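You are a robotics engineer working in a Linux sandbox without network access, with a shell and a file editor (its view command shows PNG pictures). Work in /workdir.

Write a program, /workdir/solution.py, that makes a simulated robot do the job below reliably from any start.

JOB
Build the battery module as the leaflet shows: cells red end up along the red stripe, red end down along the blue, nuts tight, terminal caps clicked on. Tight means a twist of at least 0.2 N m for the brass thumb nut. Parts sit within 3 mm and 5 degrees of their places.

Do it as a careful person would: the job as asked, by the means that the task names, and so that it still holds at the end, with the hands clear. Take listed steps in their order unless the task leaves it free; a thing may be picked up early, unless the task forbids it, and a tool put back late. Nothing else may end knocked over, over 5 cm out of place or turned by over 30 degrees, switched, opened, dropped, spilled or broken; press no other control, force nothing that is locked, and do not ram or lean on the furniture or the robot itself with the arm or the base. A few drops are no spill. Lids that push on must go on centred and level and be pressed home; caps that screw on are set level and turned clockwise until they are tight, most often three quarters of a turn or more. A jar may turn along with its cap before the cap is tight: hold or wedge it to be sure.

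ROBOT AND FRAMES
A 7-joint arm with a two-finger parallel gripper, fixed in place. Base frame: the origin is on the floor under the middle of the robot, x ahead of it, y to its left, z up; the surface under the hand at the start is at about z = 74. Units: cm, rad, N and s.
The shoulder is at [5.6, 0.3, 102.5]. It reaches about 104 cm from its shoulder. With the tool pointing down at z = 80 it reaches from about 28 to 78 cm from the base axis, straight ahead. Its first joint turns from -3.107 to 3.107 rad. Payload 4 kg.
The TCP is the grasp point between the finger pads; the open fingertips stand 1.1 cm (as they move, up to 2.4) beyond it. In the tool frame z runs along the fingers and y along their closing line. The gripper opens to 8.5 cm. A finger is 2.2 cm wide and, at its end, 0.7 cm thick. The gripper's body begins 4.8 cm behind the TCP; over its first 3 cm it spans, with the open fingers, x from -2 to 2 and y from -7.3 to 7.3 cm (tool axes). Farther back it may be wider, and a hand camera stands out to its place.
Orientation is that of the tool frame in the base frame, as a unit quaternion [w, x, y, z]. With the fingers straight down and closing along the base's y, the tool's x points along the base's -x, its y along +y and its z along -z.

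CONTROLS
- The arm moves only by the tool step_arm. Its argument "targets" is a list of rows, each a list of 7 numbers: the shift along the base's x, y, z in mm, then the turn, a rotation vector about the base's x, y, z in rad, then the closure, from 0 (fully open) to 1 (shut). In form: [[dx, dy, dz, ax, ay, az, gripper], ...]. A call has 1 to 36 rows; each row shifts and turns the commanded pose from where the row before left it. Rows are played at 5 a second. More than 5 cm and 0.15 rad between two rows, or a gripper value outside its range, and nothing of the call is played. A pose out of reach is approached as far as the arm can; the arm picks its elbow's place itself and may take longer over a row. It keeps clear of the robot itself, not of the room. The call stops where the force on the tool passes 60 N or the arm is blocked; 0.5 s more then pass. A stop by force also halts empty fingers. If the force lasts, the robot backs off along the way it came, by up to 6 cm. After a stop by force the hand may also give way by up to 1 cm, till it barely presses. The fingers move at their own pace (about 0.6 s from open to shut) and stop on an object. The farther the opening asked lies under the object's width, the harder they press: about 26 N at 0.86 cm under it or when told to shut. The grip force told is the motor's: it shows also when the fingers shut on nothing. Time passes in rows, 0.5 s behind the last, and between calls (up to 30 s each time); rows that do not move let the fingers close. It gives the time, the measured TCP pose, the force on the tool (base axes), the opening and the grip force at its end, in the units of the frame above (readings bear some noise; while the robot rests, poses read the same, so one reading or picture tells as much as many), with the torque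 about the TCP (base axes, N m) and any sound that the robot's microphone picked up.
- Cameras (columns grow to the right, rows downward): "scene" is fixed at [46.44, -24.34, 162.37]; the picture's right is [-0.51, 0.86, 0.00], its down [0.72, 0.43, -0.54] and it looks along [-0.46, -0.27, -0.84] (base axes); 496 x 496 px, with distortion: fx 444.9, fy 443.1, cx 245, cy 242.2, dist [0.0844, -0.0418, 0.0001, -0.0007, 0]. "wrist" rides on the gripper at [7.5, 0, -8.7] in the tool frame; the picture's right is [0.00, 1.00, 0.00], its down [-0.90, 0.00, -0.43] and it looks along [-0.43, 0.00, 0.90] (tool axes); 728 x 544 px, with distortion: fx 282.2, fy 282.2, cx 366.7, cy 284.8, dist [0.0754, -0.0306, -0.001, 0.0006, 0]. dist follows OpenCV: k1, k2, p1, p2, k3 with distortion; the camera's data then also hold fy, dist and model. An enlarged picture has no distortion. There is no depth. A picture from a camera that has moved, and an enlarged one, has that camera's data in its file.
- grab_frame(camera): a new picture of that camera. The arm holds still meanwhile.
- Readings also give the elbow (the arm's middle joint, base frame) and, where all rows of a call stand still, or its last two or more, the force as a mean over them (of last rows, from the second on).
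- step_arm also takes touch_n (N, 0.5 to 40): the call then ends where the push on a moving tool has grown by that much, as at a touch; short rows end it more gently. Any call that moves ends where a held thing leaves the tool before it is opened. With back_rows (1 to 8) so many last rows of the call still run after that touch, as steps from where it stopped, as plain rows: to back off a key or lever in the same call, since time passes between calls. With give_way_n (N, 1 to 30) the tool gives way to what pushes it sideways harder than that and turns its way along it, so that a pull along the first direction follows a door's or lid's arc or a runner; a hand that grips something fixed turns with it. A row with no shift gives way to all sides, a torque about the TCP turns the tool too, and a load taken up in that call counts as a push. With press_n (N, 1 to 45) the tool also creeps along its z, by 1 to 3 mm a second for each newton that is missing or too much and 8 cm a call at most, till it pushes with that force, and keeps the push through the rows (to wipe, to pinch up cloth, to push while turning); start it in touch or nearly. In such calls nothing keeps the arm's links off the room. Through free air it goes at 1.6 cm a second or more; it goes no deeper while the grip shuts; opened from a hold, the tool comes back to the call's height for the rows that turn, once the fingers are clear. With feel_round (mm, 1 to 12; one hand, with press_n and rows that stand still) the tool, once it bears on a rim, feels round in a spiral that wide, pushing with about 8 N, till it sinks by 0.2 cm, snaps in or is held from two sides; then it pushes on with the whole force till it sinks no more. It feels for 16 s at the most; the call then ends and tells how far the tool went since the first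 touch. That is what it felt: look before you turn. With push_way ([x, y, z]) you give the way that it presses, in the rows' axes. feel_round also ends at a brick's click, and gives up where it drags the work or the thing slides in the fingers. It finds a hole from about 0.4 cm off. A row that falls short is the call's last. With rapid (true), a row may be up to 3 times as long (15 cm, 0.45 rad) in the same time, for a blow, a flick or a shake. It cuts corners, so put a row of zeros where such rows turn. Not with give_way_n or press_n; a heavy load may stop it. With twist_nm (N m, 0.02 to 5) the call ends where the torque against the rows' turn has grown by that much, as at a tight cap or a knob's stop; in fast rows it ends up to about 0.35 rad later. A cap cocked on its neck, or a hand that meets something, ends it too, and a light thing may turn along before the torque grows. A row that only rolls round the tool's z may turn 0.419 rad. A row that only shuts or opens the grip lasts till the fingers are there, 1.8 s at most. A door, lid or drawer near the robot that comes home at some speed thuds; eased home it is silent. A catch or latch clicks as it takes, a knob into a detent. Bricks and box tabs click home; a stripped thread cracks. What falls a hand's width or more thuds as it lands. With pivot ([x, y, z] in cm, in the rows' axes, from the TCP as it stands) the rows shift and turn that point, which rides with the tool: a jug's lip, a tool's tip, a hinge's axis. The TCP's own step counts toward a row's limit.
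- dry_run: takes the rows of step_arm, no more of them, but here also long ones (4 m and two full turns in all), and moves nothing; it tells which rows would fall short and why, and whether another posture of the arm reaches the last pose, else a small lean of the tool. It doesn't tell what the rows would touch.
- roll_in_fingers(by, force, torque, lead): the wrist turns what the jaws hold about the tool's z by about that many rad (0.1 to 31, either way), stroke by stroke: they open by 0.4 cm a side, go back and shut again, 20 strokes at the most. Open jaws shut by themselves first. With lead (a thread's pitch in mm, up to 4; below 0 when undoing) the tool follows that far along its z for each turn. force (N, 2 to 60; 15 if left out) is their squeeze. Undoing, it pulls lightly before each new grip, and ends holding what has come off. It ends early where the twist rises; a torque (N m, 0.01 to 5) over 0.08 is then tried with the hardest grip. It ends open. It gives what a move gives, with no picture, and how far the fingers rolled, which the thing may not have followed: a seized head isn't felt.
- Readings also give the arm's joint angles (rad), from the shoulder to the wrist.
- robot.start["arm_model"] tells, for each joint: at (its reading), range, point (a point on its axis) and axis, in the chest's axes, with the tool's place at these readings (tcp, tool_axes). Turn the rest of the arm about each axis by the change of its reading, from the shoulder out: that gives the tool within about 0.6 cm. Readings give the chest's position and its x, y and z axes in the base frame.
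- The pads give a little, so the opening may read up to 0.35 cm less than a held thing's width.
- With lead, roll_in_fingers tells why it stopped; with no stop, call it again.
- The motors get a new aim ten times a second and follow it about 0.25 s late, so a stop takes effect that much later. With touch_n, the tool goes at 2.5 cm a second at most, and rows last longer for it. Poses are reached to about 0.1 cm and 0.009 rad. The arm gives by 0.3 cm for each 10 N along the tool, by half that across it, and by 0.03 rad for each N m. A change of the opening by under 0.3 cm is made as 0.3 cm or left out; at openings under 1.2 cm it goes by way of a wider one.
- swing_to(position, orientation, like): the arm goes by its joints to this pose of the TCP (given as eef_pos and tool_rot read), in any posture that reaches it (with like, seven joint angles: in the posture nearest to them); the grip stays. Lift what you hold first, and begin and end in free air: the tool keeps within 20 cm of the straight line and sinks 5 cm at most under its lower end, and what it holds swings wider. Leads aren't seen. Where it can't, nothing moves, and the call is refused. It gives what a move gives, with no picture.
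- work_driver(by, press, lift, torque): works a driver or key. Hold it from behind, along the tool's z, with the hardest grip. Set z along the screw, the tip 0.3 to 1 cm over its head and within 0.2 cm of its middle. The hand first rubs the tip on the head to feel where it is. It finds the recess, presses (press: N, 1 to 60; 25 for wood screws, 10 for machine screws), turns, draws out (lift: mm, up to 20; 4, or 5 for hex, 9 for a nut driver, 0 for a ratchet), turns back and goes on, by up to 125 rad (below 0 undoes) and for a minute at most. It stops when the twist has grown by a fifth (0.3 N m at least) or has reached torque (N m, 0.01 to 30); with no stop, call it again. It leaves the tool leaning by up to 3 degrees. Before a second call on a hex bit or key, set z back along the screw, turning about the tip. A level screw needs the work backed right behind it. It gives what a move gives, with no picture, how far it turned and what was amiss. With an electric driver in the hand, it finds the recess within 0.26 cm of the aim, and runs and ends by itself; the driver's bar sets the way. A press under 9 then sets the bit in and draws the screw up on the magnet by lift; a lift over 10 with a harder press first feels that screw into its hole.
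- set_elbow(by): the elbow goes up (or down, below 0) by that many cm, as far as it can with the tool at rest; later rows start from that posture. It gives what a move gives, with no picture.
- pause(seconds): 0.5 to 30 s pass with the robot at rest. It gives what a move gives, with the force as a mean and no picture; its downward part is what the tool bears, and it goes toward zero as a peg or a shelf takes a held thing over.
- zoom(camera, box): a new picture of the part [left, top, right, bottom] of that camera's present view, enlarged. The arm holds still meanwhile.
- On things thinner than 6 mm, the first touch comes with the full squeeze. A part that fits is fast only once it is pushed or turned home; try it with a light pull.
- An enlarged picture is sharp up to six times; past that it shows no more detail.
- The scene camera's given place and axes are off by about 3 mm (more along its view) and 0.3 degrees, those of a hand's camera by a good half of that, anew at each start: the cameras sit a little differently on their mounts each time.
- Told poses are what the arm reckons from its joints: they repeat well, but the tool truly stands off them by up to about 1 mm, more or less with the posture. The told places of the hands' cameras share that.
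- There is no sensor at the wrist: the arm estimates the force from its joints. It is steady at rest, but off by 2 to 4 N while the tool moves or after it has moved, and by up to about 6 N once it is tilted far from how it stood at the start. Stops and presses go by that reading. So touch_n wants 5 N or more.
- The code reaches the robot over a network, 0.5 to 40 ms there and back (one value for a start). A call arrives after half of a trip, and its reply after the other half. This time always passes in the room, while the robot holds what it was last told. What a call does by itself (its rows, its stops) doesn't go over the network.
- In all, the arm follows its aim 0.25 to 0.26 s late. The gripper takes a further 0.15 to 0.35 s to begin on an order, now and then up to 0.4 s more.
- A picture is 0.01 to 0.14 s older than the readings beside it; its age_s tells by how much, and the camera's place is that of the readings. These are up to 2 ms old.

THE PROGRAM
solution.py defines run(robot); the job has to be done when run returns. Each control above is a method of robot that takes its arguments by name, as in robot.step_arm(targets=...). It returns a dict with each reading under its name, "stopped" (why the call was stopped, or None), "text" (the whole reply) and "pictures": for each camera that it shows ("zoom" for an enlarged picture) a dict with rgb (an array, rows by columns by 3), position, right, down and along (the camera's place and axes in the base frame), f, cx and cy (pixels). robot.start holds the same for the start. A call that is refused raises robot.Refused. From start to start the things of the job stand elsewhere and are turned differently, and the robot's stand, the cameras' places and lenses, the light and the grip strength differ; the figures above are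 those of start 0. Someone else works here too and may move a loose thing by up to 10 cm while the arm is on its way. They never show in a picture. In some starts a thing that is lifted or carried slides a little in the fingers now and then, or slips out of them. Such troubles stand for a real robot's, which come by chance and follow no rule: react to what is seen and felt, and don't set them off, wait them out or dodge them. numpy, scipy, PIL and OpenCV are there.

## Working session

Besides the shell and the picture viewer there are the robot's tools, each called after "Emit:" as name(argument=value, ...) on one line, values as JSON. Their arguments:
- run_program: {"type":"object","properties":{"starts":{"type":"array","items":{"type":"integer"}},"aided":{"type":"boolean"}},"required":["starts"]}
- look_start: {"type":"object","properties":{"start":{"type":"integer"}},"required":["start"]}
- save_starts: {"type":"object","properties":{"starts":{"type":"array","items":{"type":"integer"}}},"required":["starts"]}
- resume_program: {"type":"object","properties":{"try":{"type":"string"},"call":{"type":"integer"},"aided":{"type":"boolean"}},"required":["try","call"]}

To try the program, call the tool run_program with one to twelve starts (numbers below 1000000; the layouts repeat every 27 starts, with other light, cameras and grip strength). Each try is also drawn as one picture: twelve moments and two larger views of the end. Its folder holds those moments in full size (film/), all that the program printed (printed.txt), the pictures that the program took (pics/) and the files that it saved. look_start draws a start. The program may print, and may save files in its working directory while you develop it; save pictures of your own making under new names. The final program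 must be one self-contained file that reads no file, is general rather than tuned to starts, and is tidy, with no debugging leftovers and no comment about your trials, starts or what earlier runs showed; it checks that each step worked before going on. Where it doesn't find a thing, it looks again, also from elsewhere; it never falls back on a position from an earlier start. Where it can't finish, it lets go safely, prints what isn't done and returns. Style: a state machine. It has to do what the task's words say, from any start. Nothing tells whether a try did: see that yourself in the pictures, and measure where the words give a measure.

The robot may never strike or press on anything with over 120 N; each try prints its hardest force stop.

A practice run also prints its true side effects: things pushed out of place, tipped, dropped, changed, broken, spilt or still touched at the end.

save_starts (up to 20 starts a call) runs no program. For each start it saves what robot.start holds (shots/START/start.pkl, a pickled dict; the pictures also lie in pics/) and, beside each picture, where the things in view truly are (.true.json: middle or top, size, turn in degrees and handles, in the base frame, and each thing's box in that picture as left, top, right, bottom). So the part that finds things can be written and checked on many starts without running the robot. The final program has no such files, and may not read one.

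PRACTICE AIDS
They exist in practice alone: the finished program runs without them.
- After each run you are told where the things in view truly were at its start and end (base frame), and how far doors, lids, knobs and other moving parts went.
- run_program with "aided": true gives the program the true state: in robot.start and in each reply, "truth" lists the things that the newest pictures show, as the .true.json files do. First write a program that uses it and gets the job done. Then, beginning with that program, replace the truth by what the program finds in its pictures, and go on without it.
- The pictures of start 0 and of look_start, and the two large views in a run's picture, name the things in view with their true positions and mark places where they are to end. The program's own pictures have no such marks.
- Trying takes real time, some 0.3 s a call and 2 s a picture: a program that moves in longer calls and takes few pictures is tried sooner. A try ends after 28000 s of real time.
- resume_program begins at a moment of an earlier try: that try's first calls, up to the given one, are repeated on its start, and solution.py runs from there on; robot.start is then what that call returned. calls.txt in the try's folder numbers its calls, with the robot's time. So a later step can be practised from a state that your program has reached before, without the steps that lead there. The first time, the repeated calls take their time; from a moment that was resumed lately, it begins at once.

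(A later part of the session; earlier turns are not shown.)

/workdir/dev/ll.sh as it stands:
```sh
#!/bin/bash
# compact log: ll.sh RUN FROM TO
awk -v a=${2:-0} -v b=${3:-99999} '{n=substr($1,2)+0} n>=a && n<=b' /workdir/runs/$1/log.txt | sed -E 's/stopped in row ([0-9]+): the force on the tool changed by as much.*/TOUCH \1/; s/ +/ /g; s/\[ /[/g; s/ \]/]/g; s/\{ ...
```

```bash
cd /workdir && W=200 dev/ll.sh 023_start85 285 470
```

```text
[285 533s] 1r [-0.057 0.007 0.137] p [38.37, -54.5, 85.82] F [-1.0, -0.9, 0.5] w 1.2 j37 0.6 -2.0 
[285 534s] STATE insert copper bus bar
[286 534s] 6r [-0.025 -0.012 -1.06] T10 p [38.34, -54.55, 84.99] F [-0.4, -0.4, 5.1] w 1.2 j37 0.6 -2.0 
[286 536s] STATE release copper bus bar
[286 536s] left -0.06 in hand [-1.35 2.231 2.886] [-0.001 -0.007 -1.]
[287 536s] 2r [0. 0. 0.] p [38.33, -54.55, 84.99] F [0.1, -1.1, 0.6] w 1.77 j37 0.6 -2.0 
[287 538s] STATE verify copper bus bar
[288 538s] 2r [0. 0. 4.697] p [38.24, -54.51, 89.42] F [0.8, -0.5, -1.7] w 1.77 j37 0.6 -2.1 
[289 538s] 2r [0. 0. 0.] p [38.29, -54.54, 89.44] F [0.2, -0.4, -1.8] w 8.52 j37 0.6 -2.1 
[290 540s] update 290 1.0s
[290 540s] fit 290 module sup 0.76 sh 0.92 d [-0.02 0.008 0.042] r [0. 0. -0.] at [41.42 -53.869 74.042]
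[290 540s] fit 290 bar sup 0.79 sh 0.88 d [-0.06 0.035 0.216] r [0.015 -0.006 0.002] at [40.021 -52.634 82.258]
[290 540s] STATE choose nickel bus bar
[290 540s] STATE choose_grip nickel bus bar
[290 540s] STATE approach nickel bus bar
[291 540s] 7r [-14.987 12.061 -4.633] p [23.29, -42.38, 84.84] F [1.0, -1.1, -0.3] w 8.52 j37 0.7 -2.1 
[292 544s] update 292 0.4s
[292 544s] STATE approach nickel bus bar
[293 544s] 32r [4.795 2.125 -0.02] p [28.13, -40.35, 84.78] F [-1.1, -0.6, -0.2] w 8.52 j37 -0.0 0.1 
[294 552s] update 294 0.5s
[294 552s] STATE approach nickel bus bar
[294 552s] STATE take nickel bus bar
[294 552s] plan bar mounts cost 1.25 w 1.2 open 2.6 z [-0. 0. -1.] way [0. 0. 1.] c [2.6 0. 1.1]
[295 552s] 4r [-0.01 0.042 -3.341] p [28.11, -40.25, 81.44] F [-1.7, -1.0, 1.1] w 2.64 j37 -0.0 0.2 
[296 555s] 9r [-0.006 -0.015 -4.495] T9 p [28.14, -40.24, 76.97] F [-0.5, -1.6, 1.6] w 2.64 j37 -0.0 0.2 
[297 558s] fit 297 bar sup 0.92 sh 0.91 d [-0.032 -0.021 -0.] r [-0. -0. 0.002] at [25.696 -41.367 74.]
[298 558s] 2r [0. 0. 0.] p [28.15, -40.24, 76.96] F [-0.4, -1.6, 1.7] w 1.2 j37 -0.0 0.2 
[299 559s] 3r [0. 0. 3.5] p [28.12, -40.29, 80.52] F [-0.4, -0.7, -2.0] w 1.2 j37 -0.0 0.2 
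[299 560s] STATE bring nickel bus bar
[300 560s] 5r [3.586 -3.379 7.984] p [31.71, -43.6, 88.44] F [-0.3, 0.1, -0.6] w 1.2 j37 -0.1 0.2 
[300 562s] INJECT drop bar at [31.71 -43.6 88.44] 5 11
[301 562s] 3r [8.576 -6.724 -0.006] p [40.34, -50.42, 88.44] F [-0.5, 0.5, 0.6] w 2.67 j37 -0.1 0.4 
[301 563s] PRINT Setback in bring: injected drop
[301 563s] STATE recover nickel bus bar
[302 563s] 2r [0. 0. 0.] p [40.27, -50.32, 88.41] F [0.2, -0.3, 1.0] w 8.52 j37 -0.1 0.4 
[303 565s] update 303 4.7s gone [] new ['bar[33.1 -46.5]'] missing {} bar[33.1 -46.5 74.2]?z[0. 0. 1.]m2.27
[303 565s] STATE choose nickel bus bar
[303 565s] STATE examine nickel bus bar
[304 565s] 7r [-10.13 10.059 -0.431] p [30.1, -40.28, 88.02] F [0.6, -1.5, -0.8] w 8.52 j37 0.0 0.0 
[305 572s] update 305 3.7s bar[33.1 -46.6 74.2]?z[0. 0. 1.]m2.33
[306 572s] pinpoint 306 12.0s bar ['[33.07 -46.59 74.15] askew False z[0. 0. 1.] x[0.57 0.82 -0.] merit 2.38 sup 0.95']
[306 572s] STATE choose nickel bus bar
[306 572s] STATE choose_grip nickel bus bar
[306 572s] STATE approach nickel bus bar
[307 572s] 10r [4.423 -4.141 -3.226] p [34.56, -44.5, 84.74] F [-1.1, -0.7, 1.1] w 8.52 j37 -0.2 0.5 
[308 591s] update 308 0.5s
[308 591s] STATE approach nickel bus bar
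[308 591s] STATE take nickel bus bar
[308 591s] plan bar mounts cost 1.27 w 1.2 open 2.6 z [-0. -0. -1.] way [0. 0. 1.] c [2.6 0. 1.1]
[309 591s] 4r [-0.008 0.027 -3.321] p [34.53, -44.43, 81.38] F [-0.4, -1.0, 1.5] w 2.64 j37 -0.2 0.5 
[310 593s] 9r [0.007 -0.008 -4.465] T9 p [34.55, -44.37, 76.9] F [-0.3, -1.4, 1.4] w 2.64 j37 -0.2 0.5 
[311 596s] fit 311 bar sup 0.93 sh 0.91 d [0.033 0.019 -0.] r [0. -0. 0.001] at [33.104 -46.569 74.]
[312 596s] 2r [0. 0. 0.] p [34.54, -44.42, 76.94] F [-0.3, -1.1, 1.2] w 1.2 j37 -0.2 0.5 
[313 597s] 3r [0. 0. 3.5] p [34.57, -44.39, 80.52] F [0.6, -1.0, -1.1] w 1.2 j37 -0.2 0.5 
[313 598s] STATE bring nickel bus bar
[314 598s] 9r [9.93 -8.713 7.255] p [44.49, -53.11, 87.67] F [-0.6, 0.0, -0.9] w 1.2 j37 -0.1 0.4 
[315 601s] fit 315 bar sup 0.92 sh 0.94 d [-0.009 0.022 -0.002] r [0.004 0.009 0.004] at [42.759 -55.064 84.718]
[315 601s] fit 315 bar sup 0.92 sh 0.94 d [-0.037 0.02 0.035] r [0.001 0.011 0.002] at [42.738 -55.058 84.687]
[315 601s] update 315 0.7s
[315 601s] STATE align nickel bus bar
[316 601s] 1r [0.045 0.021 -0.035] p [44.46, -53.11, 87.72] F [-0.5, -0.1, -0.9] w 1.2 j37 -0.1 0.4 
[317 602s] 5r [0.037 0.005 -2.007] T9 p [44.54, -53.09, 85.66] F [-1.1, 0.9, 0.7] w 1.2 j37 -0.1 0.4 
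[318 604s] fit 318 bar sup 0.87 sh 0.93 d [-0.016 -0.019 -0.031] r [0.002 -0.002 0.002] at [42.779 -55.015 82.747]
[318 604s] fit 318 bar sup 0.88 sh 0.93 d [-0.03 -0.019 -0.014] r [0. -0.001 0.001] at [42.769 -55.012 82.733]
[318 604s] fit 318 module sup 0.77 sh 0.51 d [-0.036 0.038 0.019] r [0.001 0. -0.002] at [41.417 -53.83 74.019]
[319 604s] 1r [-0.028 0.005 -0.011] p [44.55, -53.11, 85.71] F [-1.0, 0.8, 0.7] w 1.2 j37 -0.1 0.4 
[319 605s] STATE insert nickel bus bar
[320 605s] 6r [-0.022 0.008 -1.067] T10 p [44.59, -53.1, 84.92] F [-1.1, 1.7, 4.7] w 1.2 j37 -0.1 0.4 
[320 607s] STATE release nickel bus bar
[320 607s] left -0.01 in hand [-0.673 2.503 2.928] [-0.007 0.006 -1.]
[321 607s] 2r [0. 0. 0.] p [44.59, -53.1, 84.92] F [-0.6, 0.8, 0.6] w 1.77 j37 -0.1 0.4 
[321 608s] STATE verify nickel bus bar
[322 608s] 2r [0. 0. 4.827] p [44.55, -53.1, 89.47] F [0.1, -1.2, -1.1] w 1.77 j37 -0.1 0.4 
[323 609s] 2r [0. 0. 0.] p [44.55, -53.1, 89.44] F [0.0, -1.2, -1.1] w 8.52 j37 -0.1 0.4 
[324 611s] update 324 0.8s
[324 611s] fit 324 module sup 0.81 sh 0.94 d [0.001 0.002 0.006] r [0. 0. -0.] at [41.465 -53.863 74.006]
[324 611s] fit 324 bar sup 0.93 sh 0.98 d [-0.002 -0.01 -0.041] r [-0.002 -0. 0.001] at [42.805 -55.078 81.964]
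[324 611s] STATE choose clamp plate
[324 611s] STATE choose_grip clamp plate
[324 611s] STATE approach clamp plate
[325 611s] 22r [-13.102 -21.85 -4.662] p [31.36, -74.93, 84.76] F [0.6, -1.0, -1.0] w 8.52 j37 0.4 -1.2 
[326 617s] update 326 0.8s
[326 617s] STATE approach clamp plate
[326 617s] STATE take clamp plate
[326 617s] plan clamp mounts cost 4.65 w 5.4 open 6.8 z [-0.21 -0.41 -0.89] way [0. 0. 1.] c [0. 0. 0.45]
[327 617s] 3r [-0.015 -0.068 -2.47] p [31.4, -75.05, 82.49] F [-0.2, 0.5, 0.0] w 6.84 j37 0.4 -1.2 
[328 619s] 10r [-0.011 0.022 -4.59] T9 p [31.39, -75.0, 77.66] F [0.3, -0.6, 0.8] w 6.84 j37 0.4 -1.2 
[329 622s] fit 329 clamp sup 0.99 sh 0.80 d [0.037 -0.007 0.032] r [-0.002 -0. 0.001] at [30.886 -76.027 75.174]
[330 622s] 1r [0.037 -0.006 0.] p [31.41, -74.99, 77.71] F [0.3, -0.5, 0.8] w 6.84 j37 0.4 -1.2 
[331 623s] 1r [0.003 -0.011 0.05] p [31.4, -74.99, 77.7] F [0.3, -0.7, 0.7] w 6.84 j37 0.4 -1.2 
[332 623s] 1r [0.008 -0.011 0.055] p [31.46, -75.07, 77.83] F [0.1, -0.2, -0.2] w 6.84 j37 0.4 -1.2 
[333 624s] 2r [0. 0. 0.] p [31.44, -75.06, 77.81] F [-0.3, -0.4, 0.0] w 5.4 j37 0.4 -1.2 
[334 626s] 3r [0. 0. 3.5] p [31.46, -75.06, 81.36] F [0.9, -0.1, -2.5] w 5.4 j37 0.4 -1.2 
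[334 627s] STATE bring clamp plate
[335 627s] 12r [10.76 22.017 7.095] p [42.21, -53.01, 88.43] F [0.4, -0.8, -3.0] w 5.4 j37 0.5 -1.5 
[336 630s] fit 336 clamp sup 0.94 sh 0.80 d [0.036 0.01 0.053] r [-0.021 0.013 0.04] at [41.437 -53.872 85.742]
[336 630s] fit 336 clamp sup 0.60 sh 0.87 d [0.065 -0.016 -0.091] r [0.006 0.1 0.023] at [41.419 -53.947 85.889]
[336 630s] update 336 0.7s
[336 630s] STATE align clamp plate
[337 630s] 1r [-0.059 0.047 -0.002] p [42.17, -52.89, 88.39] F [0.6, -0.6, -2.4] w 5.4 j37 0.5 -1.5 
[338 632s] 2r [-0.01 -0.042 -0.558] T9 p [42.15, -53.01, 87.88] F [1.8, -0.7, -2.2] w 5.4 j37 0.5 -1.5 
[339 632s] fit 339 clamp sup 0.98 sh 0.79 d [-0.018 -0.009 -0.024] r [-0.026 -0.004 0.005] at [41.478 -53.896 85.205]
[339 632s] fit 339 clamp sup 0.97 sh 0.79 d [-0.029 -0.011 -0.05] r [-0.059 -0.006 0.006] at [41.476 -53.879 85.232]
[339 632s] fit 339 module sup 0.88 sh 0.06 d [-0.036 -0.006 0.] r [-0. 0. 0.001] at [41.427 -53.871 74.]
[340 632s] 1r [-0.097 0.032 -0.03] p [42.04, -53.0, 87.86] F [0.9, -0.7, -1.8] w 5.4 j37 0.5 -1.5 
[340 633s] STATE insert clamp plate
[341 633s] 16r [0.007 0.029 -3.169] T10 p [42.02, -53.0, 85.02] F [-2.2, 1.6, 4.3] w 5.4 j37 0.5 -1.5 
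[341 637s] STATE release clamp plate
[341 637s] left 0.05 in hand [-0.191 0.022 2.89] [0.444 -0.047 -0.895]
[342 637s] 2r [0. 0. 0.] p [42.02, -52.99, 85.02] F [-0.5, -0.9, -1.0] w 5.91 j37 0.5 -1.5 
[342 639s] STATE verify clamp plate
[343 639s] 2r [0. 0. 4.668] p [42.02, -52.91, 89.32] F [0.3, -1.0, -1.9] w 5.91 j37 0.5 -1.5 
[344 640s] 2r [0. 0. 0.] p [42.02, -52.93, 89.32] F [0.2, -0.9, -1.7] w 8.52 j37 0.5 -1.5 
[345 641s] update 345 0.4s
[345 641s] fit 345 module sup 0.84 sh 1.00 d [-0.042 -0.031 -0.012] r [0. 0. -0.] at [41.421 -53.896 73.988]
[345 641s] fit 345 clamp sup 0.91 sh 0.82 d [-0.006 -0.035 0.014] r [0.007 -0.002 0.002] at [41.416 -53.934 82.302]
[345 641s] STATE choose first nut
[345 641s] STATE choose_grip first nut
[345 641s] STATE approach first nut
[346 641s] 12r [-2.64 11.938 -4.53] p [39.41, -41.07, 84.74] F [0.5, -0.8, -0.9] w 8.52 j37 0.0 -0.6 
[347 646s] update 347 0.5s
[347 646s] STATE approach first nut
[347 646s] STATE take first nut
[347 646s] plan nut mounts cost 1.66 w 2.6 open 4.0 z [0. 0. -1.] way [0. 0. 1.] c [0. 0. 0.9]
[348 646s] 4r [-0.08 -0.003 -3.631] p [39.35, -41.08, 81.08] F [-0.8, 0.3, -0.2] w 3.96 j37 0.0 -0.6 
[349 649s] 9r [-0.013 0.024 -4.47] T9 p [39.33, -40.99, 76.52] F [0.5, 0.2, 1.0] w 3.96 j37 0.0 -0.7 
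[350 651s] fit 350 nut sup 0.86 sh 1.00 d [0.003 0.023 0.] r [0. -0. -0.] at [39.326 -41.009 74.]
[351 651s] 1r [0.003 0.023 0.] p [39.37, -41.01, 76.58] F [0.5, 0.1, 1.0] w 3.96 j37 0.0 -0.7 
[352 652s] 2r [0. 0. 0.] p [39.37, -41.01, 76.57] F [0.5, 0.1, 1.0] w 2.49 j37 0.0 -0.7 
[353 654s] 3r [0. 0. 3.5] p [39.33, -40.99, 80.1] F [0.4, -0.9, -1.6] w 2.49 j37 0.0 -0.7 
[353 655s] STATE bring first nut
[354 655s] 4r [0.484 -0.499 4.964] p [39.82, -41.53, 85.09] F [-0.4, 0.3, 0.0] w 2.49 j37 0.0 -0.5 
[354 656s] INJECT drop nut at [39.82 -41.53 85.09] 4 23
[355 656s] 3r [0.868 -0.89 0.354] p [40.66, -42.39, 85.4] F [0.1, 0.8, 0.7] w 4.08 j37 -0.1 -0.3 
[355 657s] PRINT Setback in bring: injected drop
[355 657s] STATE recover first nut
[356 657s] 1r [0. 0. 2.304] p [40.67, -42.39, 87.71] F [-0.4, -0.4, -0.5] w 4.08 j37 -0.1 -0.3 
[357 658s] 2r [0. 0. 0.] p [40.68, -42.41, 87.72] F [-0.3, -0.5, -0.1] w 8.52 j37 -0.1 -0.3 
[358 660s] update 358 2.3s gone [] new ['nut[35.5 -43.]'] missing {} nut[35.5 -43. 74.9]?z[-0. 0. 1.]m2.35
[358 660s] STATE choose first nut
[358 660s] STATE examine first nut
[359 660s] 6r [-8.223 3.517 -5.143] p [32.45, -38.79, 82.56] F [0.9, -0.1, -0.4] w 8.52 j37 -0.1 -0.1 
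[360 664s] update 360 1.8s nut[35.4 -43. 74.9]?z[-0. 0. 1.]m2.35
[361 664s] pinpoint 361 7.1s nut ['[35.32 -42.93 74.76] askew True z[0. 0.01 1.] x[0.73 0.69 -0.01] merit 2.14 sup 0.82']
[361 664s] STATE choose first nut
[361 664s] STATE choose_grip first nut
[361 664s] STATE approach first nut
[362 664s] 15r [2.864 -4.092 2.232] p [35.35, -42.96, 84.78] F [0.4, -0.2, -0.7] w 8.52 j37 -0.4 0.8 
[363 679s] update 363 0.7s nut[35.3 -42.9 74.8]Az[0. 0.01 1.]m2.14
[363 679s] STATE approach first nut
[363 679s] STATE take first nut
[363 679s] plan nut to [35. -35. 74.] side [-0. -0. -1.] cost 8.27 w 2.6 open 4.0 z [0. -0.01 -1.] way [0. 0. 1.] c [0. 0. 0.9]
[364 679s] 4r [-0.016 0.018 -3.884] p [35.3, -42.95, 80.82] F [0.6, -1.2, 0.7] w 3.99 j37 -0.4 0.8 
[365 685s] 9r [0.009 0.013 -4.457] T9 p [35.32, -42.94, 76.41] F [0.5, -0.1, 0.8] w 3.99 j37 -0.4 0.8 
[366 687s] fit 366 nut sup 0.61 sh 1.00 d [-0.027 -0.166 0.245] r [0.171 0.003 -0.002] at [35.314 -42.909 73.555]
[366 687s] fit 366 nut sup 0.55 sh 1.00 d [0.129 0.053 -0.102] r [0.005 -0.023 0.015] at [35.565 -42.863 73.909]
[366 687s] fit 366 nut sup 0.55 sh 1.00 d [0.062 0.012 -0.111] r [0.005 -0.024 0.01] at [35.573 -42.867 73.917]
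[366 687s] fit 366 nut sup 0.51 sh 1.00 d [0.069 0.03 -0.016] r [0.016 -0.049 0.009] at [35.789 -42.823 74.107]
[367 687s] 1r [0.232 0.062 0.] p [35.52, -42.84, 76.38] F [-0.7, -1.1, 0.6] w 3.99 j37 -0.4 0.8 
[368 688s] 2r [0. 0. 0.] p [35.52, -42.83, 76.38] F [-0.8, -1.1, 0.8] w 2.52 j37 -0.4 0.8 
[369 690s] 10r [0. 0. 5.] T14 p [35.54, -42.94, 81.47] F [0.4, -0.2, -1.5] w 2.52 j37 -0.4 0.8 
[369 692s] STATE set_down first nut
[369 692s] plan nut to [35. -35. 74.] side [-0. -0. -1.] cost 8.27 w 2.6 open 4.0 z [0. -0.01 -1.] way [0. 0. 1.] c [0. 0. 0.9]
[370 692s] 7r [-0.568 7.845 -0.43] p [34.96, -34.99, 81.01] F [0.3, -1.3, -0.3] w 2.52 j37 -0.4 0.7 
[371 694s] fit 371 nut sup 0.52 sh 0.94 d [-0.01 0.085 0.12] r [0. -0.001 0.] at [35.004 -35.08 78.428]
[371 694s] fit 371 nut sup 0.59 sh 0.94 d [-0.309 0.069 0.313] r [0.001 0.169 -0.] at [34.856 -35.089 78.247]
[371 694s] fit 371 nut sup 0.62 sh 0.95 d [-0.3 0.06 -0.429] r [0. -0.102 0.] at [34.625 -35.121 78.081]
[371 694s] fit 371 nut sup 0.62 sh 0.95 d [-0.307 0.066 -0.425] r [0. -0.103 0.] at [34.622 -35.121 78.077]
[371 694s] fit 371 nut sup 0.61 sh 0.93 d [-0.219 0.078 0.203] r [0.001 -0.123 -0.] at [34.954 -35.081 78.359]
[371 694s] fit 371 nut sup 0.62 sh 0.94 d [-0.297 0.06 0.467] r [0. 0.195 0.] at [34.625 -35.12 78.086]
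[371 694s] fit 371 nut sup 0.60 sh 0.94 d [-0.272 0.077 -0.125] r [0.002 0.269 -0.002] at [35.422 -34.997 78.993]
[371 694s] fit 371 nut sup 0.64 sh 0.97 d [-0.005 0.089 0.084] r [0. -0.12 0.] at [34.424 -35.18 78.685]
[371 694s] fit 371 nut sup 0.59 sh 0.98 d [-0.428 0.008 0.057] r [-0. -0.027 0.] at [35.259 -34.958 78.814]
[371 694s] fit 371 nut sup 0.65 sh 0.97 d [-0.004 0.083 0.073] r [0. 0.173 0.] at [34.419 -35.175 78.701]
[371 694s] update 371 0.7s
[372 694s] 8r [-0.002 0.077 -3.504] T9 p [34.93, -34.96, 77.46] F [0.1, -1.4, 0.5] w 2.52 j37 -0.4 0.6 
[373 697s] 6r [0. 0. -1.1] T6 p [34.97, -34.96, 76.4] F [-0.8, -1.3, 2.3] w 2.52 j37 -0.4 0.6 
[374 699s] 2r [0. 0. 0.] p [34.96, -34.96, 76.4] F [-0.8, -1.4, 1.7] w 3.6 j37 -0.4 0.6 
[375 700s] 3r [0. 0. 8.412] p [34.93, -34.97, 84.85] F [0.5, -0.3, -0.5] w 3.6 j37 -0.5 0.7 
[376 702s] 2r [0. 0. 0.] p [34.95, -34.98, 84.84] F [0.5, -0.1, -0.2] w 8.52 j37 -0.5 0.7 
[377 703s] update 377 2.4s nut[34.9 -35. 74.9]?z[-0. 0. 1.]m2.21
[377 703s] STATE choose first nut
[377 703s] STATE examine first nut
[378 703s] 7r [-1.077 -0.937 -0.811] p [33.93, -35.86, 83.98] F [0.2, 0.1, -0.5] w 8.52 j37 -0.5 1.0 
[379 708s] update 379 2.2s nut[34.9 -35. 74.9]?z[-0. -0. 1.]m2.20
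[380 708s] pinpoint 380 8.6s nut ['[34.9 -34.96 74.9] askew False z[-0. -0. 1.] x[1. 0. 0.] merit 1.95 sup 0.57']
[380 708s] STATE choose first nut
[380 708s] STATE choose_grip first nut
[380 708s] STATE approach first nut
[381 708s] 9r [1.004 0.913 0.804] p [34.93, -35.01, 84.81] F [0.5, -1.1, -1.4] w 8.52 j37 -0.4 0.6 
[382 722s] update 382 0.5s
[382 722s] STATE approach first nut
[382 722s] STATE take first nut
[382 722s] plan nut mounts cost 1.52 w 2.6 open 4.0 z [0. 0. -1.] way [0. 0. 1.] c [0. 0. 0.9]
[383 722s] 4r [-0.013 0.026 -3.666] p [34.88, -34.98, 81.06] F [0.2, 0.0, 1.4] w 3.99 j37 -0.4 0.6 
[384 725s] 9r [0.012 0.011 -4.46] T9 p [34.94, -34.97, 76.57] F [-0.4, -0.2, 1.1] w 3.99 j37 -0.3 0.5 
[385 727s] fit 385 nut sup 0.52 sh 1.00 d [0.144 -0.099 -0.] r [-0. -0. 0.] at [35.048 -35.057 74.]
[386 727s] 1r [0.144 -0.099 0.] p [35.07, -35.03, 76.57] F [-0.5, 0.4, 0.9] w 3.99 j37 -0.3 0.5 
[387 728s] 2r [0. 0. 0.] p [35.07, -35.03, 76.56] F [-0.5, 0.2, 0.8] w 2.49 j37 -0.3 0.5 
[388 729s] 3r [0. 0. 3.5] p [35.01, -35.01, 80.17] F [0.3, -0.7, -1.3] w 2.49 j37 -0.4 0.5 
[388 730s] STATE bring first nut
[389 730s] 8r [11.505 -13.136 7.623] p [46.5, -48.21, 87.68] F [-0.4, 0.5, -0.6] w 2.49 j37 -0.5 1.2 
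[390 733s] fit 390 nut sup 0.43 sh 0.95 d [0.001 0.034 -0.335] r [-0. -0. -0.] at [46.496 -48.252 85.454]
[390 733s] fit 390 nut sup 0.54 sh 0.95 d [-0.58 0.044 0.576] r [0.002 0.181 -0.] at [46.151 -48.489 84.558]
[390 733s] fit 390 nut sup 0.60 sh 0.97 d [-0.386 0.015 -0.373] r [0.001 -0.106 0.] at [46.083 -48.501 84.598]
[390 733s] PRINT Setback in bring: the part has shifted in the fingers
[390 733s] STATE recover first nut
[391 733s] 1r [0. 0. 0.932] p [46.57, -48.17, 88.63] F [-0.7, -1.4, -2.5] w 2.49 j37 -0.5 1.2 
[391 734s] STATE set_down first nut
[391 734s] plan nut to [42. -32. 74.] side [-0. -0. -1.] cost 0.06 w 2.6 open 4.0 z [0. 0. -1.] way [0. 0. 1.] c [0. 0. 0.9]
[392 734s] 11r [-4.37 16.159 -7.023] p [42.19, -32.03, 81.61] F [-1.3, 0.3, 0.1] w 2.49 j37 -0.4 0.3 
[393 736s] fit 393 nut sup 0.67 sh 1.00 d [0.002 -0.021 0.082] r [0. 0. 0.] at [42.017 -32. 78.41]
[393 736s] fit 393 nut sup 0.61 sh 0.97 d [-0.124 -0.009 0.094] r [0.001 0.268 -0.] at [42.125 -32.033 78.43]
[393 736s] update 393 0.5s
[394 736s] 8r [-0.013 -0.015 -3.514] T9 p [42.19, -32.04, 78.05] F [-1.7, -1.2, -0.1] w 2.49 j37 -0.3 0.3 
[395 739s] 6r [0. 0. -1.1] T6 p [42.19, -32.03, 77.02] F [-1.3, -1.5, 0.6] w 2.49 j37 -0.3 0.3 
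[396 741s] 2r [0. 0. 0.] p [42.19, -32.03, 77.02] F [-1.3, -1.6, 1.0] w 3.6 j37 -0.3 0.3 
[397 742s] 3r [0. 0. 7.894] p [42.15, -32.04, 84.97] F [-0.2, -0.9, -1.1] w 3.6 j37 -0.4 0.3 
[398 743s] 2r [0. 0. 0.] p [42.16, -32.05, 84.93] F [-0.3, -1.1, -1.0] w 8.52 j37 -0.4 0.3 
[399 745s] update 399 0.6s
[399 745s] STATE choose first nut
[399 745s] STATE choose_grip first nut
[399 745s] STATE approach first nut
[399 745s] STATE take first nut
[399 745s] plan nut mounts cost 1.52 w 2.6 open 4.0 z [0. -0. -1.] way [0. 0. 1.] c [0. 0. 0.9]
[400 745s] 4r [0.074 -0.03 -3.793] p [42.29, -32.04, 81.1] F [-0.1, -0.6, 0.9] w 4.05 j37 -0.3 0.2 
[401 748s] 9r [-0.028 -0.015 -4.48] T9 p [42.24, -32.1, 76.62] F [-0.1, -0.8, 0.6] w 4.05 j37 -0.3 0.2 
[402 751s] fit 402 nut sup 0.47 sh 1.00 d [-0.028 -0.001 0.] r [-0. -0. -0.] at [42.205 -32.07 74.]
[403 751s] 2r [0. 0. 0.] p [42.24, -32.1, 76.6] F [-0.2, -0.8, 0.7] w 2.49 j37 -0.3 0.2 
[404 753s] 3r [0. 0. 3.5] p [42.26, -32.05, 80.15] F [-0.2, -1.6, -0.4] w 2.49 j37 -0.3 0.2 
[404 754s] STATE bring first nut
[405 754s] 8r [4.315 -16.102 7.655] p [46.52, -48.19, 87.71] F [-0.3, -0.7, -1.8] w 2.49 j37 -0.5 1.0 
[406 756s] fit 406 nut sup 0.54 sh 0.95 d [-0.008 0.043 0.237] r [-0. 0. 0.] at [46.473 -48.242 84.873]
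[406 756s] fit 406 nut sup 0.61 sh 0.95 d [-0.189 0.044 0.37] r [-0.001 0.147 0.] at [46.426 -48.259 84.75]
[406 756s] fit 406 nut sup 0.61 sh 0.97 d [-0.182 0.028 -0.393] r [0. -0.12 0.] at [46.2 -48.315 84.61]
[406 756s] fit 406 nut sup 0.61 sh 0.97 d [-0.18 0.029 -0.392] r [0.001 -0.118 0.] at [46.202 -48.315 84.609]
[406 756s] fit 406 nut sup 0.59 sh 0.95 d [-0.195 0.053 0.371] r [-0.001 -0.144 0.] at [46.432 -48.267 84.75]
[406 756s] fit 406 nut sup 0.69 sh 0.99 d [-0.195 0.033 -0.271] r [-0. -0.23 -0.] at [45.861 -48.434 85.506]
[406 756s] fit 406 nut sup 0.55 sh 0.92 d [-0.15 0.082 -0.077] r [0.003 0.289 -0.002] at [47.016 -48.106 85.517]
[406 756s] fit 406 nut sup 0.61 sh 0.99 d [0.101 0.032 0.158] r [-0. -0.008 -0.] at [46.085 -48.359 85.115]
[406 756s] fit 406 nut sup 0.50 sh 0.88 d [0.181 0.222 -0.491] r [0. -0.031 -0.001] at [47.364 -48.143 85.917]
[406 756s] fit 406 nut sup 0.55 sh 0.99 d [0.084 0.036 0.145] r [-0. 0.235 -0.] at [46.032 -48.38 85.159]
[406 756s] update 406 0.6s
[406 756s] STATE align first nut
[407 756s] 1r [0.015 0.057 -0.045] p [46.64, -48.08, 87.73] F [-0.7, -1.1, -1.0] w 2.49 j37 -0.5 1.0 
[408 758s] 1r [-0.042 -0.019 -0.332] T9 p [46.52, -48.24, 87.32] F [-0.3, -1.2, -1.3] w 2.49 j37 -0.5 1.0 
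[409 759s] fit 409 nut sup 0.65 sh 0.95 d [-0.023 -0.021 0.056] r [-0. 0. 0.] at [46.475 -48.287 84.426]
[409 759s] fit 409 nut sup 0.55 sh 0.97 d [-0.266 -0.026 0.219] r [0.004 0.129 -0.] at [46.351 -48.319 84.272]
[409 759s] fit 409 module sup 0.75 sh 0.51 d [-0.007 0.026 -0.049] r [0.003 0. 0.001] at [41.448 -53.814 73.951]
[410 759s] 1r [0.023 -0.018 0.02] p [46.53, -48.19, 87.34] F [-0.1, -1.3, -1.1] w 2.49 j37 -0.5 1.0 
[411 760s] 1r [0.024 0.027 0.034] p [46.58, -48.1, 87.37] F [-0.2, -1.6, -0.6] w 2.49 j37 -0.5 1.0 
[412 760s] 1r [-0.001 -0.018 0.019] p [46.57, -48.14, 87.42] F [-0.2, -1.7, -0.6] w 2.49 j37 -0.5 1.0 
[412 761s] STATE screw first nut
[412 761s] left 1.46 in hand [-0.073 0.022 2.893] [-0. -0. -1.]
[413 761s] 12r [0.004 0.005 -1.106] T6 p [46.59, -48.09, 86.35] F [0.2, -1.4, 0.9] w 2.49 j37 -0.5 1.0 
[414 764s] roll_in_fingers {'by': 27.0, 'force': 15, 'lead': 1.0} p [46.4, -48.17, 86.56] F [-0.4, -0.8, 0.2] w 1.44 j37 -0.1 0.1 the grip shut on nothing {'fingers rolled': 4.189, 'strokes': 2} 
[414 788s] STATE release first nut
[414 788s] left 0.60 in hand [-0.073 0.022 2.893] [-0. -0. -1.]
[415 788s] 2r [0. 0. 0.] p [46.4, -48.17, 86.56] F [-0.6, -1.5, 0.0] w 3.84 j37 -0.1 0.1 
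[415 789s] STATE verify first nut
[416 789s] 1r [0. 0. 2.705] p [46.36, -48.22, 89.34] F [-1.2, -1.2, 0.6] w 3.84 j37 -0.1 0.1 
[417 790s] 2r [0. 0. 0.] p [46.37, -48.21, 89.26] F [-1.1, -1.1, 0.3] w 3.84 j37 -0.1 0.1 
[418 791s] set_elbow {'by': 30} p [46.37, -48.21, 89.26] F [-1.1, -1.1, 0.3] w 3.84 j37 -0.1 0.1 
[419 792s] 2r [0. 0. 0.] p [46.37, -48.21, 89.26] F [-1.1, -1.1, 0.4] w 8.52 j37 -0.1 0.1 
[420 793s] update 420 0.7s
[420 793s] fit 420 module sup 0.81 sh 1.00 d [-0.021 -0.005 -0.036] r [-0. 0. 0.] at [41.461 -53.874 73.964]
[420 793s] fit 420 nut sup 0.80 sh 1.00 d [0.006 -0.057 -0.117] r [-0.01 -0.007 -0.] at [46.544 -48.276 82.947]
[420 793s] STATE choose second nut
[420 793s] STATE choose_grip second nut
[420 793s] STATE approach second nut
[421 793s] 9r [4.891 6.12 -4.46] p [51.27, -42.06, 84.76] F [-0.9, -1.0, -0.3] w 8.52 j37 0.1 -0.8 
[422 798s] update 422 0.4s
[422 798s] STATE approach second nut
[422 798s] STATE take second nut
[422 798s] plan nut mounts cost 2.08 w 2.6 open 4.0 z [0. 0. -1.] way [0. 0. 1.] c [0. 0. 0.9]
[423 798s] 4r [-0.045 -0.027 -3.641] p [51.25, -42.15, 81.15] F [0.7, -0.1, 0.4] w 3.96 j37 0.1 -0.8 
[424 800s] 10r [-0.015 0.024 -4.505] T9 p [51.18, -42.12, 76.57] F [0.4, -1.0, 1.7] w 3.96 j37 0.1 -0.8 
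[425 803s] fit 425 nut sup 0.82 sh 1.00 d [-0.016 0.041 0.] r [0. -0. -0.] at [51.204 -42.061 74.]
[426 803s] 1r [-0.016 0.041 0.] p [51.22, -42.13, 76.65] F [0.3, -1.0, 1.8] w 3.96 j37 0.1 -0.8 
[427 804s] 2r [0. 0. 0.] p [51.2, -42.04, 76.66] F [0.4, -0.9, 1.4] w 2.55 j37 0.1 -0.8 
[428 805s] 3r [0. 0. 3.5] p [51.21, -42.06, 80.17] F [-0.1, -1.2, -1.7] w 2.55 j37 0.1 -0.8 
[428 806s] STATE bring second nut
[429 806s] 10r [-13.143 -16.026 8.003] p [38.02, -58.1, 88.12] F [0.5, -0.4, -0.2] w 2.55 j37 0.2 -0.9 
[429 809s] INJECT drop nut at [38.02 -58.1 88.12] 10 12
[430 809s] 3r [-1.655 -1.402 -0.3] p [36.43, -59.51, 87.87] F [0.2, 0.0, 0.8] w 4.05 j37 0.2 -0.9 
[430 810s] PRINT Setback in bring: injected drop
[430 810s] STATE recover second nut
[431 810s] 2r [0. 0. 0.] p [36.43, -59.5, 87.85] F [0.2, 0.0, 0.7] w 8.52 j37 0.2 -0.9 
[432 812s] update 432 2.4s gone [] new ['nut[36.3 -59.6]'] missing {} nut[36.3 -59.6 84.7]A?z[0.01 -0.03 1.]m2.22
[432 812s] STATE choose second nut
[432 812s] STATE examine second nut
[433 812s] 7r [0.045 5.043 4.545] p [36.45, -54.41, 92.47] F [-1.3, -1.4, -0.8] w 8.52 j37 0.2 -0.6 
[434 816s] update 434 2.1s nut[36.4 -59.5 84.9]A?z[-0.02 0.02 1.]m2.37
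[435 816s] pinpoint 435 7.6s nut ['[36.34 -59.5 84.77] askew True z[-0. -0. 1.] x[0.9 -0.44 -0.] merit 2.14 sup 0.81']
[435 816s] STATE choose second nut
[435 816s] STATE choose_grip second nut
[435 816s] STATE approach second nut
[436 816s] 5r [-0.113 -5.064 -1.027] p [36.31, -59.56, 91.42] F [0.0, -1.0, 1.7] w 8.52 j37 0.1 -0.3 
[437 830s] update 437 0.6s nut[36.3 -59.5 84.8]Az[-0. -0. 1.]m2.31
[437 830s] STATE approach second nut
[437 830s] STATE take second nut
[437 830s] plan nut to [25. -40. 74.] side [-0. -0. -1.] cost 8.11 w 2.6 open 4.0 z [0. 0. -1.] way [0. 0. 1.] c [0. 0. 0.9]
[438 830s] 3r [0.016 0.03 -0.505] p [36.32, -59.45, 90.93] F [-0.2, -1.0, 1.7] w 3.96 j37 0.1 -0.3 
[439 834s] 10r [0.011 -0.025 -4.51] T9 p [36.37, -59.52, 86.37] F [-1.2, -0.6, 0.8] w 3.96 j37 0.1 -0.3 
[440 837s] fit 440 nut sup 0.83 sh 1.00 d [-0.03 -0.116 0.128] r [0.004 -0.005 -0.003] at [36.379 -59.516 83.692]
[440 837s] fit 440 nut sup 0.87 sh 1.00 d [0.038 -0.117 -0.047] r [-0.008 -0.003 0.002] at [36.381 -59.617 83.815]
[440 837s] fit 440 nut sup 0.92 sh 1.00 d [0. -0.03 0.061] r [0.013 0. -0.004] at [36.358 -59.373 83.509]
[440 837s] fit 440 nut sup 0.88 sh 1.00 d [-0.001 -0.001 0.017] r [0.009 0.002 -0.001] at [36.373 -59.459 83.628]
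[441 837s] 1r [0.015 0.116 0.] p [36.34, -59.41, 86.41] F [-0.9, -1.0, 0.7] w 3.96 j37 0.1 -0.3 
[442 838s] 2r [0. 0. 0.] p [36.32, -59.42, 86.42] F [-1.3, -0.7, 0.9] w 2.55 j37 0.1 -0.3 
[443 839s] 10r [0. 0. 5.] T14 p [36.43, -59.39, 91.43] F [-0.5, -1.1, -1.9] w 2.55 j37 0.1 -0.3 
[443 842s] STATE set_down second nut
[443 842s] plan nut to [25. -40. 74.] side [-0. -0. -1.] cost 8.11 w 2.6 open 4.0 z [0. 0. -1.] way [0. 0. 1.] c [0. 0. 0.9]
[444 842s] 10r [-11.344 19.374 -9.999] p [24.98, -39.96, 81.37] F [0.7, -0.9, 0.8] w 2.55 j37 0.0 -0.2 
[445 844s] fit 445 nut sup 0.94 sh 0.99 d [0.016 -0.037 -0.017] r [-0. -0.001 -0.] at [25.021 -39.938 78.477]
[445 844s] fit 445 nut sup 0.93 sh 0.99 d [0.117 -0.035 -0.157] r [0. -0.002 0.] at [25.038 -40.037 78.617]
[445 844s] update 445 0.2s
[446 844s] 8r [-0.028 -0.022 -3.597] T9 p [25.04, -40.02, 77.76] F [-0.3, -0.8, 0.8] w 2.55 j37 0.0 -0.2 
[447 847s] 6r [0. 0. -1.1] T6 p [25.07, -40.05, 76.75] F [-0.5, -0.7, 2.0] w 2.55 j37 0.0 -0.2 
[448 849s] 2r [0. 0. 0.] p [25.02, -40.08, 76.76] F [-0.4, -0.1, 1.6] w 3.63 j37 0.0 -0.3 
[449 850s] 3r [0. 0. 8.099] p [25.09, -39.99, 84.83] F [-0.3, -1.1, 0.3] w 3.63 j37 0.0 -0.3 
[450 851s] 2r [0. 0. 0.] p [25.08, -40.0, 84.81] F [-0.2, -1.2, 0.2] w 8.52 j37 0.0 -0.3 
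[451 853s] update 451 1.9s nut[25.1 -40.2 74.9]?z[0. -0. 1.]m2.31
[451 853s] STATE choose second nut
[451 853s] STATE examine second nut
[452 853s] 20r [1.117 -0.262 -0.8] p [26.19, -40.25, 84.01] F [0.6, -0.3, 0.0] w 8.52 j37 0.3 -1.5 
[453 860s] update 453 1.9s nut[25. -40.2 74.9]?z[-0. -0. 1.]m2.31
[454 860s] pinpoint 454 5.7s nut ['[25.1 -40.15 74.91] askew False z[-0. -0. 1.] x[1. -0. 0.] merit 2.17 sup 0.85']
[454 860s] STATE choose second nut
[454 860s] STATE choose_grip second nut
[454 860s] STATE approach second nut
[455 860s] 13r [-1.066 0.104 0.789] p [25.04, -40.21, 84.76] F [-0.2, -1.5, 0.0] w 8.52 j37 0.2 -0.8 
[456 871s] update 456 0.4s
[456 871s] STATE approach second nut
[456 871s] STATE take second nut
[456 871s] plan nut mounts cost 1.48 w 2.6 open 4.0 z [0. 0. -1.] way [0. 0. 1.] c [0. 0. 0.9]
[457 871s] 4r [0.03 0.029 -3.641] p [25.12, -40.11, 81.12] F [-0.2, -1.8, 0.7] w 3.96 j37 0.2 -0.8 
[458 874s] 9r [-0.01 -0.021 -4.49] T9 p [25.11, -40.15, 76.65] F [-0.4, -1.9, 0.2] w 3.96 j37 0.2 -0.8 
[459 877s] fit 459 nut sup 0.86 sh 1.00 d [-0.034 -0.03 0.] r [0. -0. -0.] at [25.066 -40.183 74.]
[460 877s] 1r [-0.034 -0.03 0.] p [25.11, -40.15, 76.65] F [-0.5, -1.8, 0.2] w 3.96 j37 0.2 -0.8 
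[461 878s] 2r [0. 0. 0.] p [25.11, -40.15, 76.65] F [-0.2, -2.0, 0.3] w 2.61 j37 0.2 -0.8 
[462 879s] 3r [0. 0. 3.5] p [25.07, -40.15, 80.17] F [-0.6, -1.5, -2.0] w 2.61 j37 0.2 -0.8 
[462 880s] STATE bring second nut
[463 880s] 10r [11.357 -19.33 7.692] p [36.47, -59.56, 87.85] F [-1.9, -0.5, 0.5] w 2.61 j37 0.3 -1.1 
[464 882s] fit 464 nut sup 0.89 sh 1.00 d [0. -0.034 -0.033] r [0. -0. 0.] at [36.469 -59.605 85.233]
[464 882s] fit 464 nut sup 0.88 sh 1.00 d [-0.008 -0.034 -0.023] r [0.003 -0.004 0.] at [36.478 -59.599 85.223]
[464 882s] update 464 0.4s
[464 882s] STATE align second nut
[465 882s] 1r [-0.042 0.058 0.] p [36.47, -59.51, 87.86] F [-1.7, -0.5, 0.2] w 2.61 j37 0.3 -1.1 
[466 884s] 2r [-0.03 0.022 -0.688] T9 p [36.44, -59.44, 87.14] F [-1.0, -1.0, 1.6] w 2.61 j37 0.3 -1.1 
[467 885s] fit 467 nut sup 0.66 sh 1.00 d [0.005 0.001 -0.118] r [0.001 -0.001 -0.] at [36.412 -59.511 84.641]
[467 885s] fit 467 nut sup 0.66 sh 1.00 d [0.007 0.001 -0.121] r [0.009 -0.003 -0.] at [36.418 -59.515 84.645]
[467 885s] fit 467 module sup 0.67 sh 0.32 d [-0.018 0.044 0.049] r [0. 0.002 -0.] at [41.464 -53.825 74.049]
[468 885s] 1r [0.011 0.043 -0.062] p [36.45, -59.42, 87.08] F [-0.9, -1.0, 0.9] w 2.61 j37 0.3 -1.1 
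[468 886s] STATE screw second nut
[468 886s] left 1.42 in hand [0.053 -0.034 2.499] [0.001 0.001 -1.]
[469 886s] 11r [-0.016 -0.001 -1.087] T6 p [36.37, -59.41, 86.33] F [-1.2, 0.3, 5.4] w 2.55 j37 0.3 -1.1 
[470 888s] roll_in_fingers {'by': 27.0, 'force': 15, 'lead': 1.0} p [36.38, -59.48, 86.2] F [-1.3, -1.8, -0.6] w 3.81 j37 0.6 -2.7 {'fingers rolled': 14.312, 'strokes': 6} 
```

```bash
cd /workdir && ls runs/023_start85 | head -8; ls runs/023_start85/pics | sed -n '150,200p' | tr '\n' ' '; cat tools/mont.py; W=220 dev/ll.sh 023_start85 470 520
```

```text
calls.txt
film
film.png
log.txt
pics
printed.txt
snap0014.pkl
snap0033.pkl
296_wrist.png 300_wrist.json 300_wrist.png 303_zoom.json 303_zoom.png 311_wrist.json 311_wrist.png 313_wrist.json 313_wrist.png 316_wrist.json 316_wrist.png 320_wrist.json 320_wrist.png 323_zoom.json 323_zoom.png 330_wrist.json 330_wrist.png 332_wrist.json 332_wrist.png 334_wrist.json 334_wrist.png 337_wrist.json 337_wrist.png 344_wrist.json 344_wrist.png 346_wrist.json 346_wrist.png 347_zoom.json 347_zoom.png 349_wrist.json 349_wrist.png 353_wrist.json 353_wrist.png 357_wrist.json 357_wrist.png 360_zoom.json 360_zoom.png 366_wrist.json 366_wrist.png 368_wrist.json 368_wrist.png 371_wrist.json 371_wrist.png 379_wrist.json 379_wrist.png 382_zoom.json 382_zoom.png 388_wrist.json 388_wrist.png 390_wrist.json 390_wrist.png import sys
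from PIL import Image
# usage: mont.py out cols scale files...
out, cols, scale = sys.argv[1], int(sys.argv[2]), float(sys.argv[3])
ims=[Image.open(f).convert('RGB') for f in sys.argv[4:]]
ims=[i.resize((int(i.width*scale),int(i.height*scale)),Image.LANCZOS) for i in ims]
w=max(i.width for i in ims);h=max(i.height for i in ims)
rows=(len(ims)+cols-1)//cols
M=Image.new('RGB',(w*cols,h*rows))
for k,i in enumerate(ims): M.paste(i,((k%cols)*w,(k//cols)*h))
M.save(out)
[470 888s] roll_in_fingers {'by': 27.0, 'force': 15, 'lead': 1.0} p [36.38, -59.48, 86.2] F [-1.3, -1.8, -0.6] w 3.81 j37 0.6 -2.7 {'fingers rolled': 14.312, 'strokes': 6} 
[471 949s] roll_in_fingers {'by': 12.688, 'force': 15, 'lead': 1.0} p [36.32, -59.49, 86.01] F [-1.1, -1.0, -0.7] w 3.81 j37 0.1 0.1 {'fingers rolled': 12.689, 'strokes': 6} 
[471 1018s] STATE release second nut
[471 1018s] left 0.35 in hand [0.053 -0.034 2.499] [0.001 0.001 -1.]
[472 1018s] 2r [0. 0. 0.] p [36.32, -59.49, 86.01] F [-1.1, -1.0, -0.6] w 3.81 j37 0.1 0.1 
[472 1019s] STATE verify second nut
[473 1019s] 2r [0. 0. 3.279] p [36.33, -59.47, 89.33] F [-0.8, -0.3, -0.9] w 3.81 j37 0.1 0.1 
[474 1020s] 2r [0. 0. 0.] p [36.35, -59.44, 89.27] F [-0.9, -0.3, -0.8] w 3.81 j37 0.1 0.1 
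[475 1021s] set_elbow {'by': 30} p [36.36, -59.44, 89.27] F [-0.8, -0.2, -0.7] w 3.81 j37 0.1 0.1 
[476 1022s] 2r [0. 0. 0.] p [36.36, -59.44, 89.28] F [-0.8, -0.2, -0.7] w 8.52 j37 0.1 0.1 
[477 1024s] update 477 0.6s
[477 1024s] fit 477 module sup 0.74 sh 0.96 d [0. 0.008 -0.02] r [-0. -0. 0.] at [41.506 -53.825 73.98]
[477 1024s] fit 477 nut sup 0.88 sh 1.00 d [-0.006 -0.046 0.231] r [0.009 0.005 -0.] at [36.415 -59.52 83.311]
[477 1024s] STATE choose tightening of the second nut
[477 1024s] STATE tighten tightening of the second nut
[478 1024s] 10r [0.06 -0.042 1.55] p [36.43, -59.48, 90.85] F [0.6, -1.7, -1.1] w 8.52 j37 0.3 -0.8 
[479 1027s] update 479 0.5s
[480 1027s] 3r [-0.005 -0.001 0.] p [36.41, -59.5, 90.84] F [0.5, -1.8, -1.1] w 3.75 j37 0.3 -0.8 
[481 1029s] 7r [0.005 0.009 -3.217] T9 p [36.42, -59.47, 87.58] F [0.2, -1.0, 0.7] w 3.75 j37 0.3 -0.8 
[482 1031s] fit 482 module sup 0.75 sh 0.63 d [-0.04 -0.041 0.029] r [-0. 0.001 -0.] at [41.465 -53.874 74.029]
[483 1031s] 3r [-0.035 -0.037 0.] p [36.33, -59.52, 87.66] F [0.3, -0.6, 0.6] w 3.75 j37 0.3 -0.8 
[484 1032s] 4r [0.028 0.001 -1.787] T9 p [36.45, -59.54, 85.77] F [-0.8, -0.7, 0.9] w 3.75 j37 0.3 -0.8 
[485 1034s] roll_in_fingers {'by': 15.0, 'force': 30, 'lead': 1.0, 'torque': 0.32} p [36.36, -59.47, 85.68] F [-0.1, -1.7, 0.7] w 3.87 j37 0.7 -2.8 {'fingers rolled': 14.661, 'strokes': 6} 
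[486 1097s] roll_in_fingers {'by': 15.0, 'force': 30, 'lead': 1.0, 'torque': 0.32} p [36.28, -59.48, 85.67] F [0.9, -0.8, -2.1] w 3.87 j37 0.4 -1.3 the twist at the wrist rose to the torque asked for {'fingers rolled': 5
[486 1139s] STATE verify tightening of the second nut
[487 1139s] 2r [0. 0. 3.625] p [36.28, -59.52, 89.32] F [0.3, -0.4, -0.1] w 3.87 j37 0.4 -1.3 
[488 1140s] 2r [0. 0. 0.] p [36.29, -59.52, 89.27] F [0.2, -0.6, 0.1] w 3.87 j37 0.4 -1.2 
[489 1141s] set_elbow {'by': 30} p [36.28, -59.52, 89.29] F [1.1, -0.6, 0.2] w 3.87 j37 0.1 -1.3 
[490 1142s] 2r [0. 0. 0.] p [36.27, -59.52, 89.31] F [1.1, -0.7, 0.2] w 8.52 j37 0.1 -1.3 
[491 1144s] update 491 0.4s
[491 1144s] fit 491 module sup 0.65 sh 0.98 d [-0.045 -0.048 0.034] r [0.001 0. -0.002] at [41.46 -53.881 74.034]
[491 1144s] fit 491 nut sup 0.86 sh 1.00 d [-0.035 -0.014 -0.069] r [0.008 -0.007 -0.] at [36.332 -59.541 83.012]
[491 1144s] STATE choose tightening of the first nut
[491 1144s] STATE tighten tightening of the first nut
[492 1144s] 32r [10.31 11.334 1.45] p [46.59, -48.13, 90.74] F [-1.3, -1.0, -0.4] w 8.52 j37 -0.5 1.3 
[493 1152s] update 493 0.5s
[494 1152s] 3r [0. -0.028 0.] p [46.6, -48.13, 90.69] F [-0.8, -0.8, -0.1] w 3.84 j37 -0.5 1.3 
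[495 1154s] 7r [-0.005 -0.028 -3.175] T9 p [46.59, -48.16, 87.57] F [-1.0, -1.5, 0.2] w 3.84 j37 -0.4 1.2 
[496 1156s] fit 496 module sup 0.58 sh 0.61 d [-0.067 -0.041 0.009] r [0. 0. 0.001] at [41.438 -53.874 74.009]
[497 1156s] 3r [-0.072 -0.042 0.] p [46.49, -48.25, 87.56] F [-1.0, -0.7, -0.3] w 3.84 j37 -0.4 1.2 
[498 1157s] 4r [0.014 0.011 -1.799] T9 p [46.5, -48.2, 86.56] F [-0.5, -1.7, 1.7] w 3.84 j37 -0.4 1.2 TOUCH 4
[498 1159s] PRINT Setback in tighten: the fingers met something on the way down
[498 1159s] STATE recover tightening of the first nut
[499 1159s] 1r [0. 0. 1.202] p [46.53, -48.16, 87.62] F [0.5, -2.4, -0.1] w 3.84 j37 -0.4 1.3 
[500 1160s] 2r [0. 0. 0.] p [46.55, -48.18, 87.73] F [0.6, -2.1, 0.0] w 8.49 j37 -0.4 1.3 
[501 1161s] update 501 0.6s
[501 1161s] STATE choose tightening of the first nut
[501 1161s] STATE tighten tightening of the first nut
[502 1161s] 3r [0.075 -0.006 3.048] p [46.56, -48.2, 90.83] F [-0.2, -2.0, -0.5] w 8.49 j37 -0.4 1.0 
[503 1163s] update 503 0.5s
[504 1163s] 3r [0.015 0.007 0.] p [46.62, -48.18, 90.75] F [-0.2, -1.8, -0.2] w 3.81 j37 -0.4 1.0 
[505 1166s] 7r [-0.015 -0.003 -3.228] T9 p [46.6, -48.21, 87.53] F [-0.6, -1.1, 1.1] w 3.81 j37 -0.4 1.0 
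[506 1167s] fit 506 module sup 0.67 sh 0.59 d [-0.062 0.004 0.013] r [0. -0. 0.001] at [41.443 -53.829 74.013]
[507 1167s] 3r [-0.067 0.003 0.] p [46.53, -48.22, 87.57] F [-0.6, -0.8, 0.8] w 3.81 j37 -0.4 1.0 
[508 1169s] 4r [-0.003 0.019 -1.799] T9 p [46.58, -48.22, 86.57] F [-1.0, -0.2, 3.1] w 3.81 j37 -0.4 1.0 TOUCH 4
[508 1170s] PRINT Setback in tighten: the fingers met something on the way down
[508 1170s] STATE recover tightening of the first nut
[509 1170s] 1r [0. 0. 1.2] p [46.52, -48.16, 87.68] F [0.2, -1.5, -0.5] w 3.81 j37 -0.4 1.0 
[510 1171s] 2r [0. 0. 0.] p [46.53, -48.2, 87.75] F [0.2, -1.4, -0.5] w 8.52 j37 -0.4 1.0 
[511 1173s] update 511 0.4s
[511 1173s] STATE choose tightening of the first nut
[511 1173s] STATE tighten tightening of the first nut
[512 1173s] 6r [0.04 0.004 3.015] p [46.55, -48.26, 90.78] F [0.1, -1.4, -0.2] w 8.52 j37 -0.5 1.5 
[513 1175s] update 513 0.6s
[514 1175s] 3r [0.02 0.037 0.] p [46.6, -48.1, 90.74] F [-0.2, -2.1, -0.2] w 3.75 j37 -0.5 1.5 
[515 1177s] 7r [-0.005 -0.043 -3.21] T9 p [46.64, -48.21, 87.52] F [0.6, -1.2, 1.6] w 3.75 j37 -0.5 1.5 
[516 1179s] fit 516 module sup 0.62 sh 0.71 d [-0.093 0.038 0.021] r [0. 0. 0.003] at [41.412 -53.795 74.021]
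[517 1179s] 3r [-0.108 0.052 0.] p [46.53, -48.14, 87.48] F [-0.1, -1.1, 1.2] w 3.75 j37 -0.5 1.5 
[518 1180s] 4r [-0.024 0.003 -1.75] T9 p [46.52, -48.2, 86.57] F [-0.5, -0.5, 2.8] w 3.75 j37 -0.5 1.5 TOUCH 4
[518 1182s] PRINT Setback in tighten: the fingers met something on the way down
[518 1182s] STATE recover tightening of the first nut
[519 1182s] 1r [0. 0. 1.212] p [46.5, -48.16, 87.65] F [1.4, -0.7, -0.1] w 3.75 j37 -0.5 1.5 
[520 1183s] 2r [0. 0. 0.] p [46.47, -48.15, 87.75] F [1.0, -0.4, -0.3] w 8.49 j37 -0.5 1.5 
```

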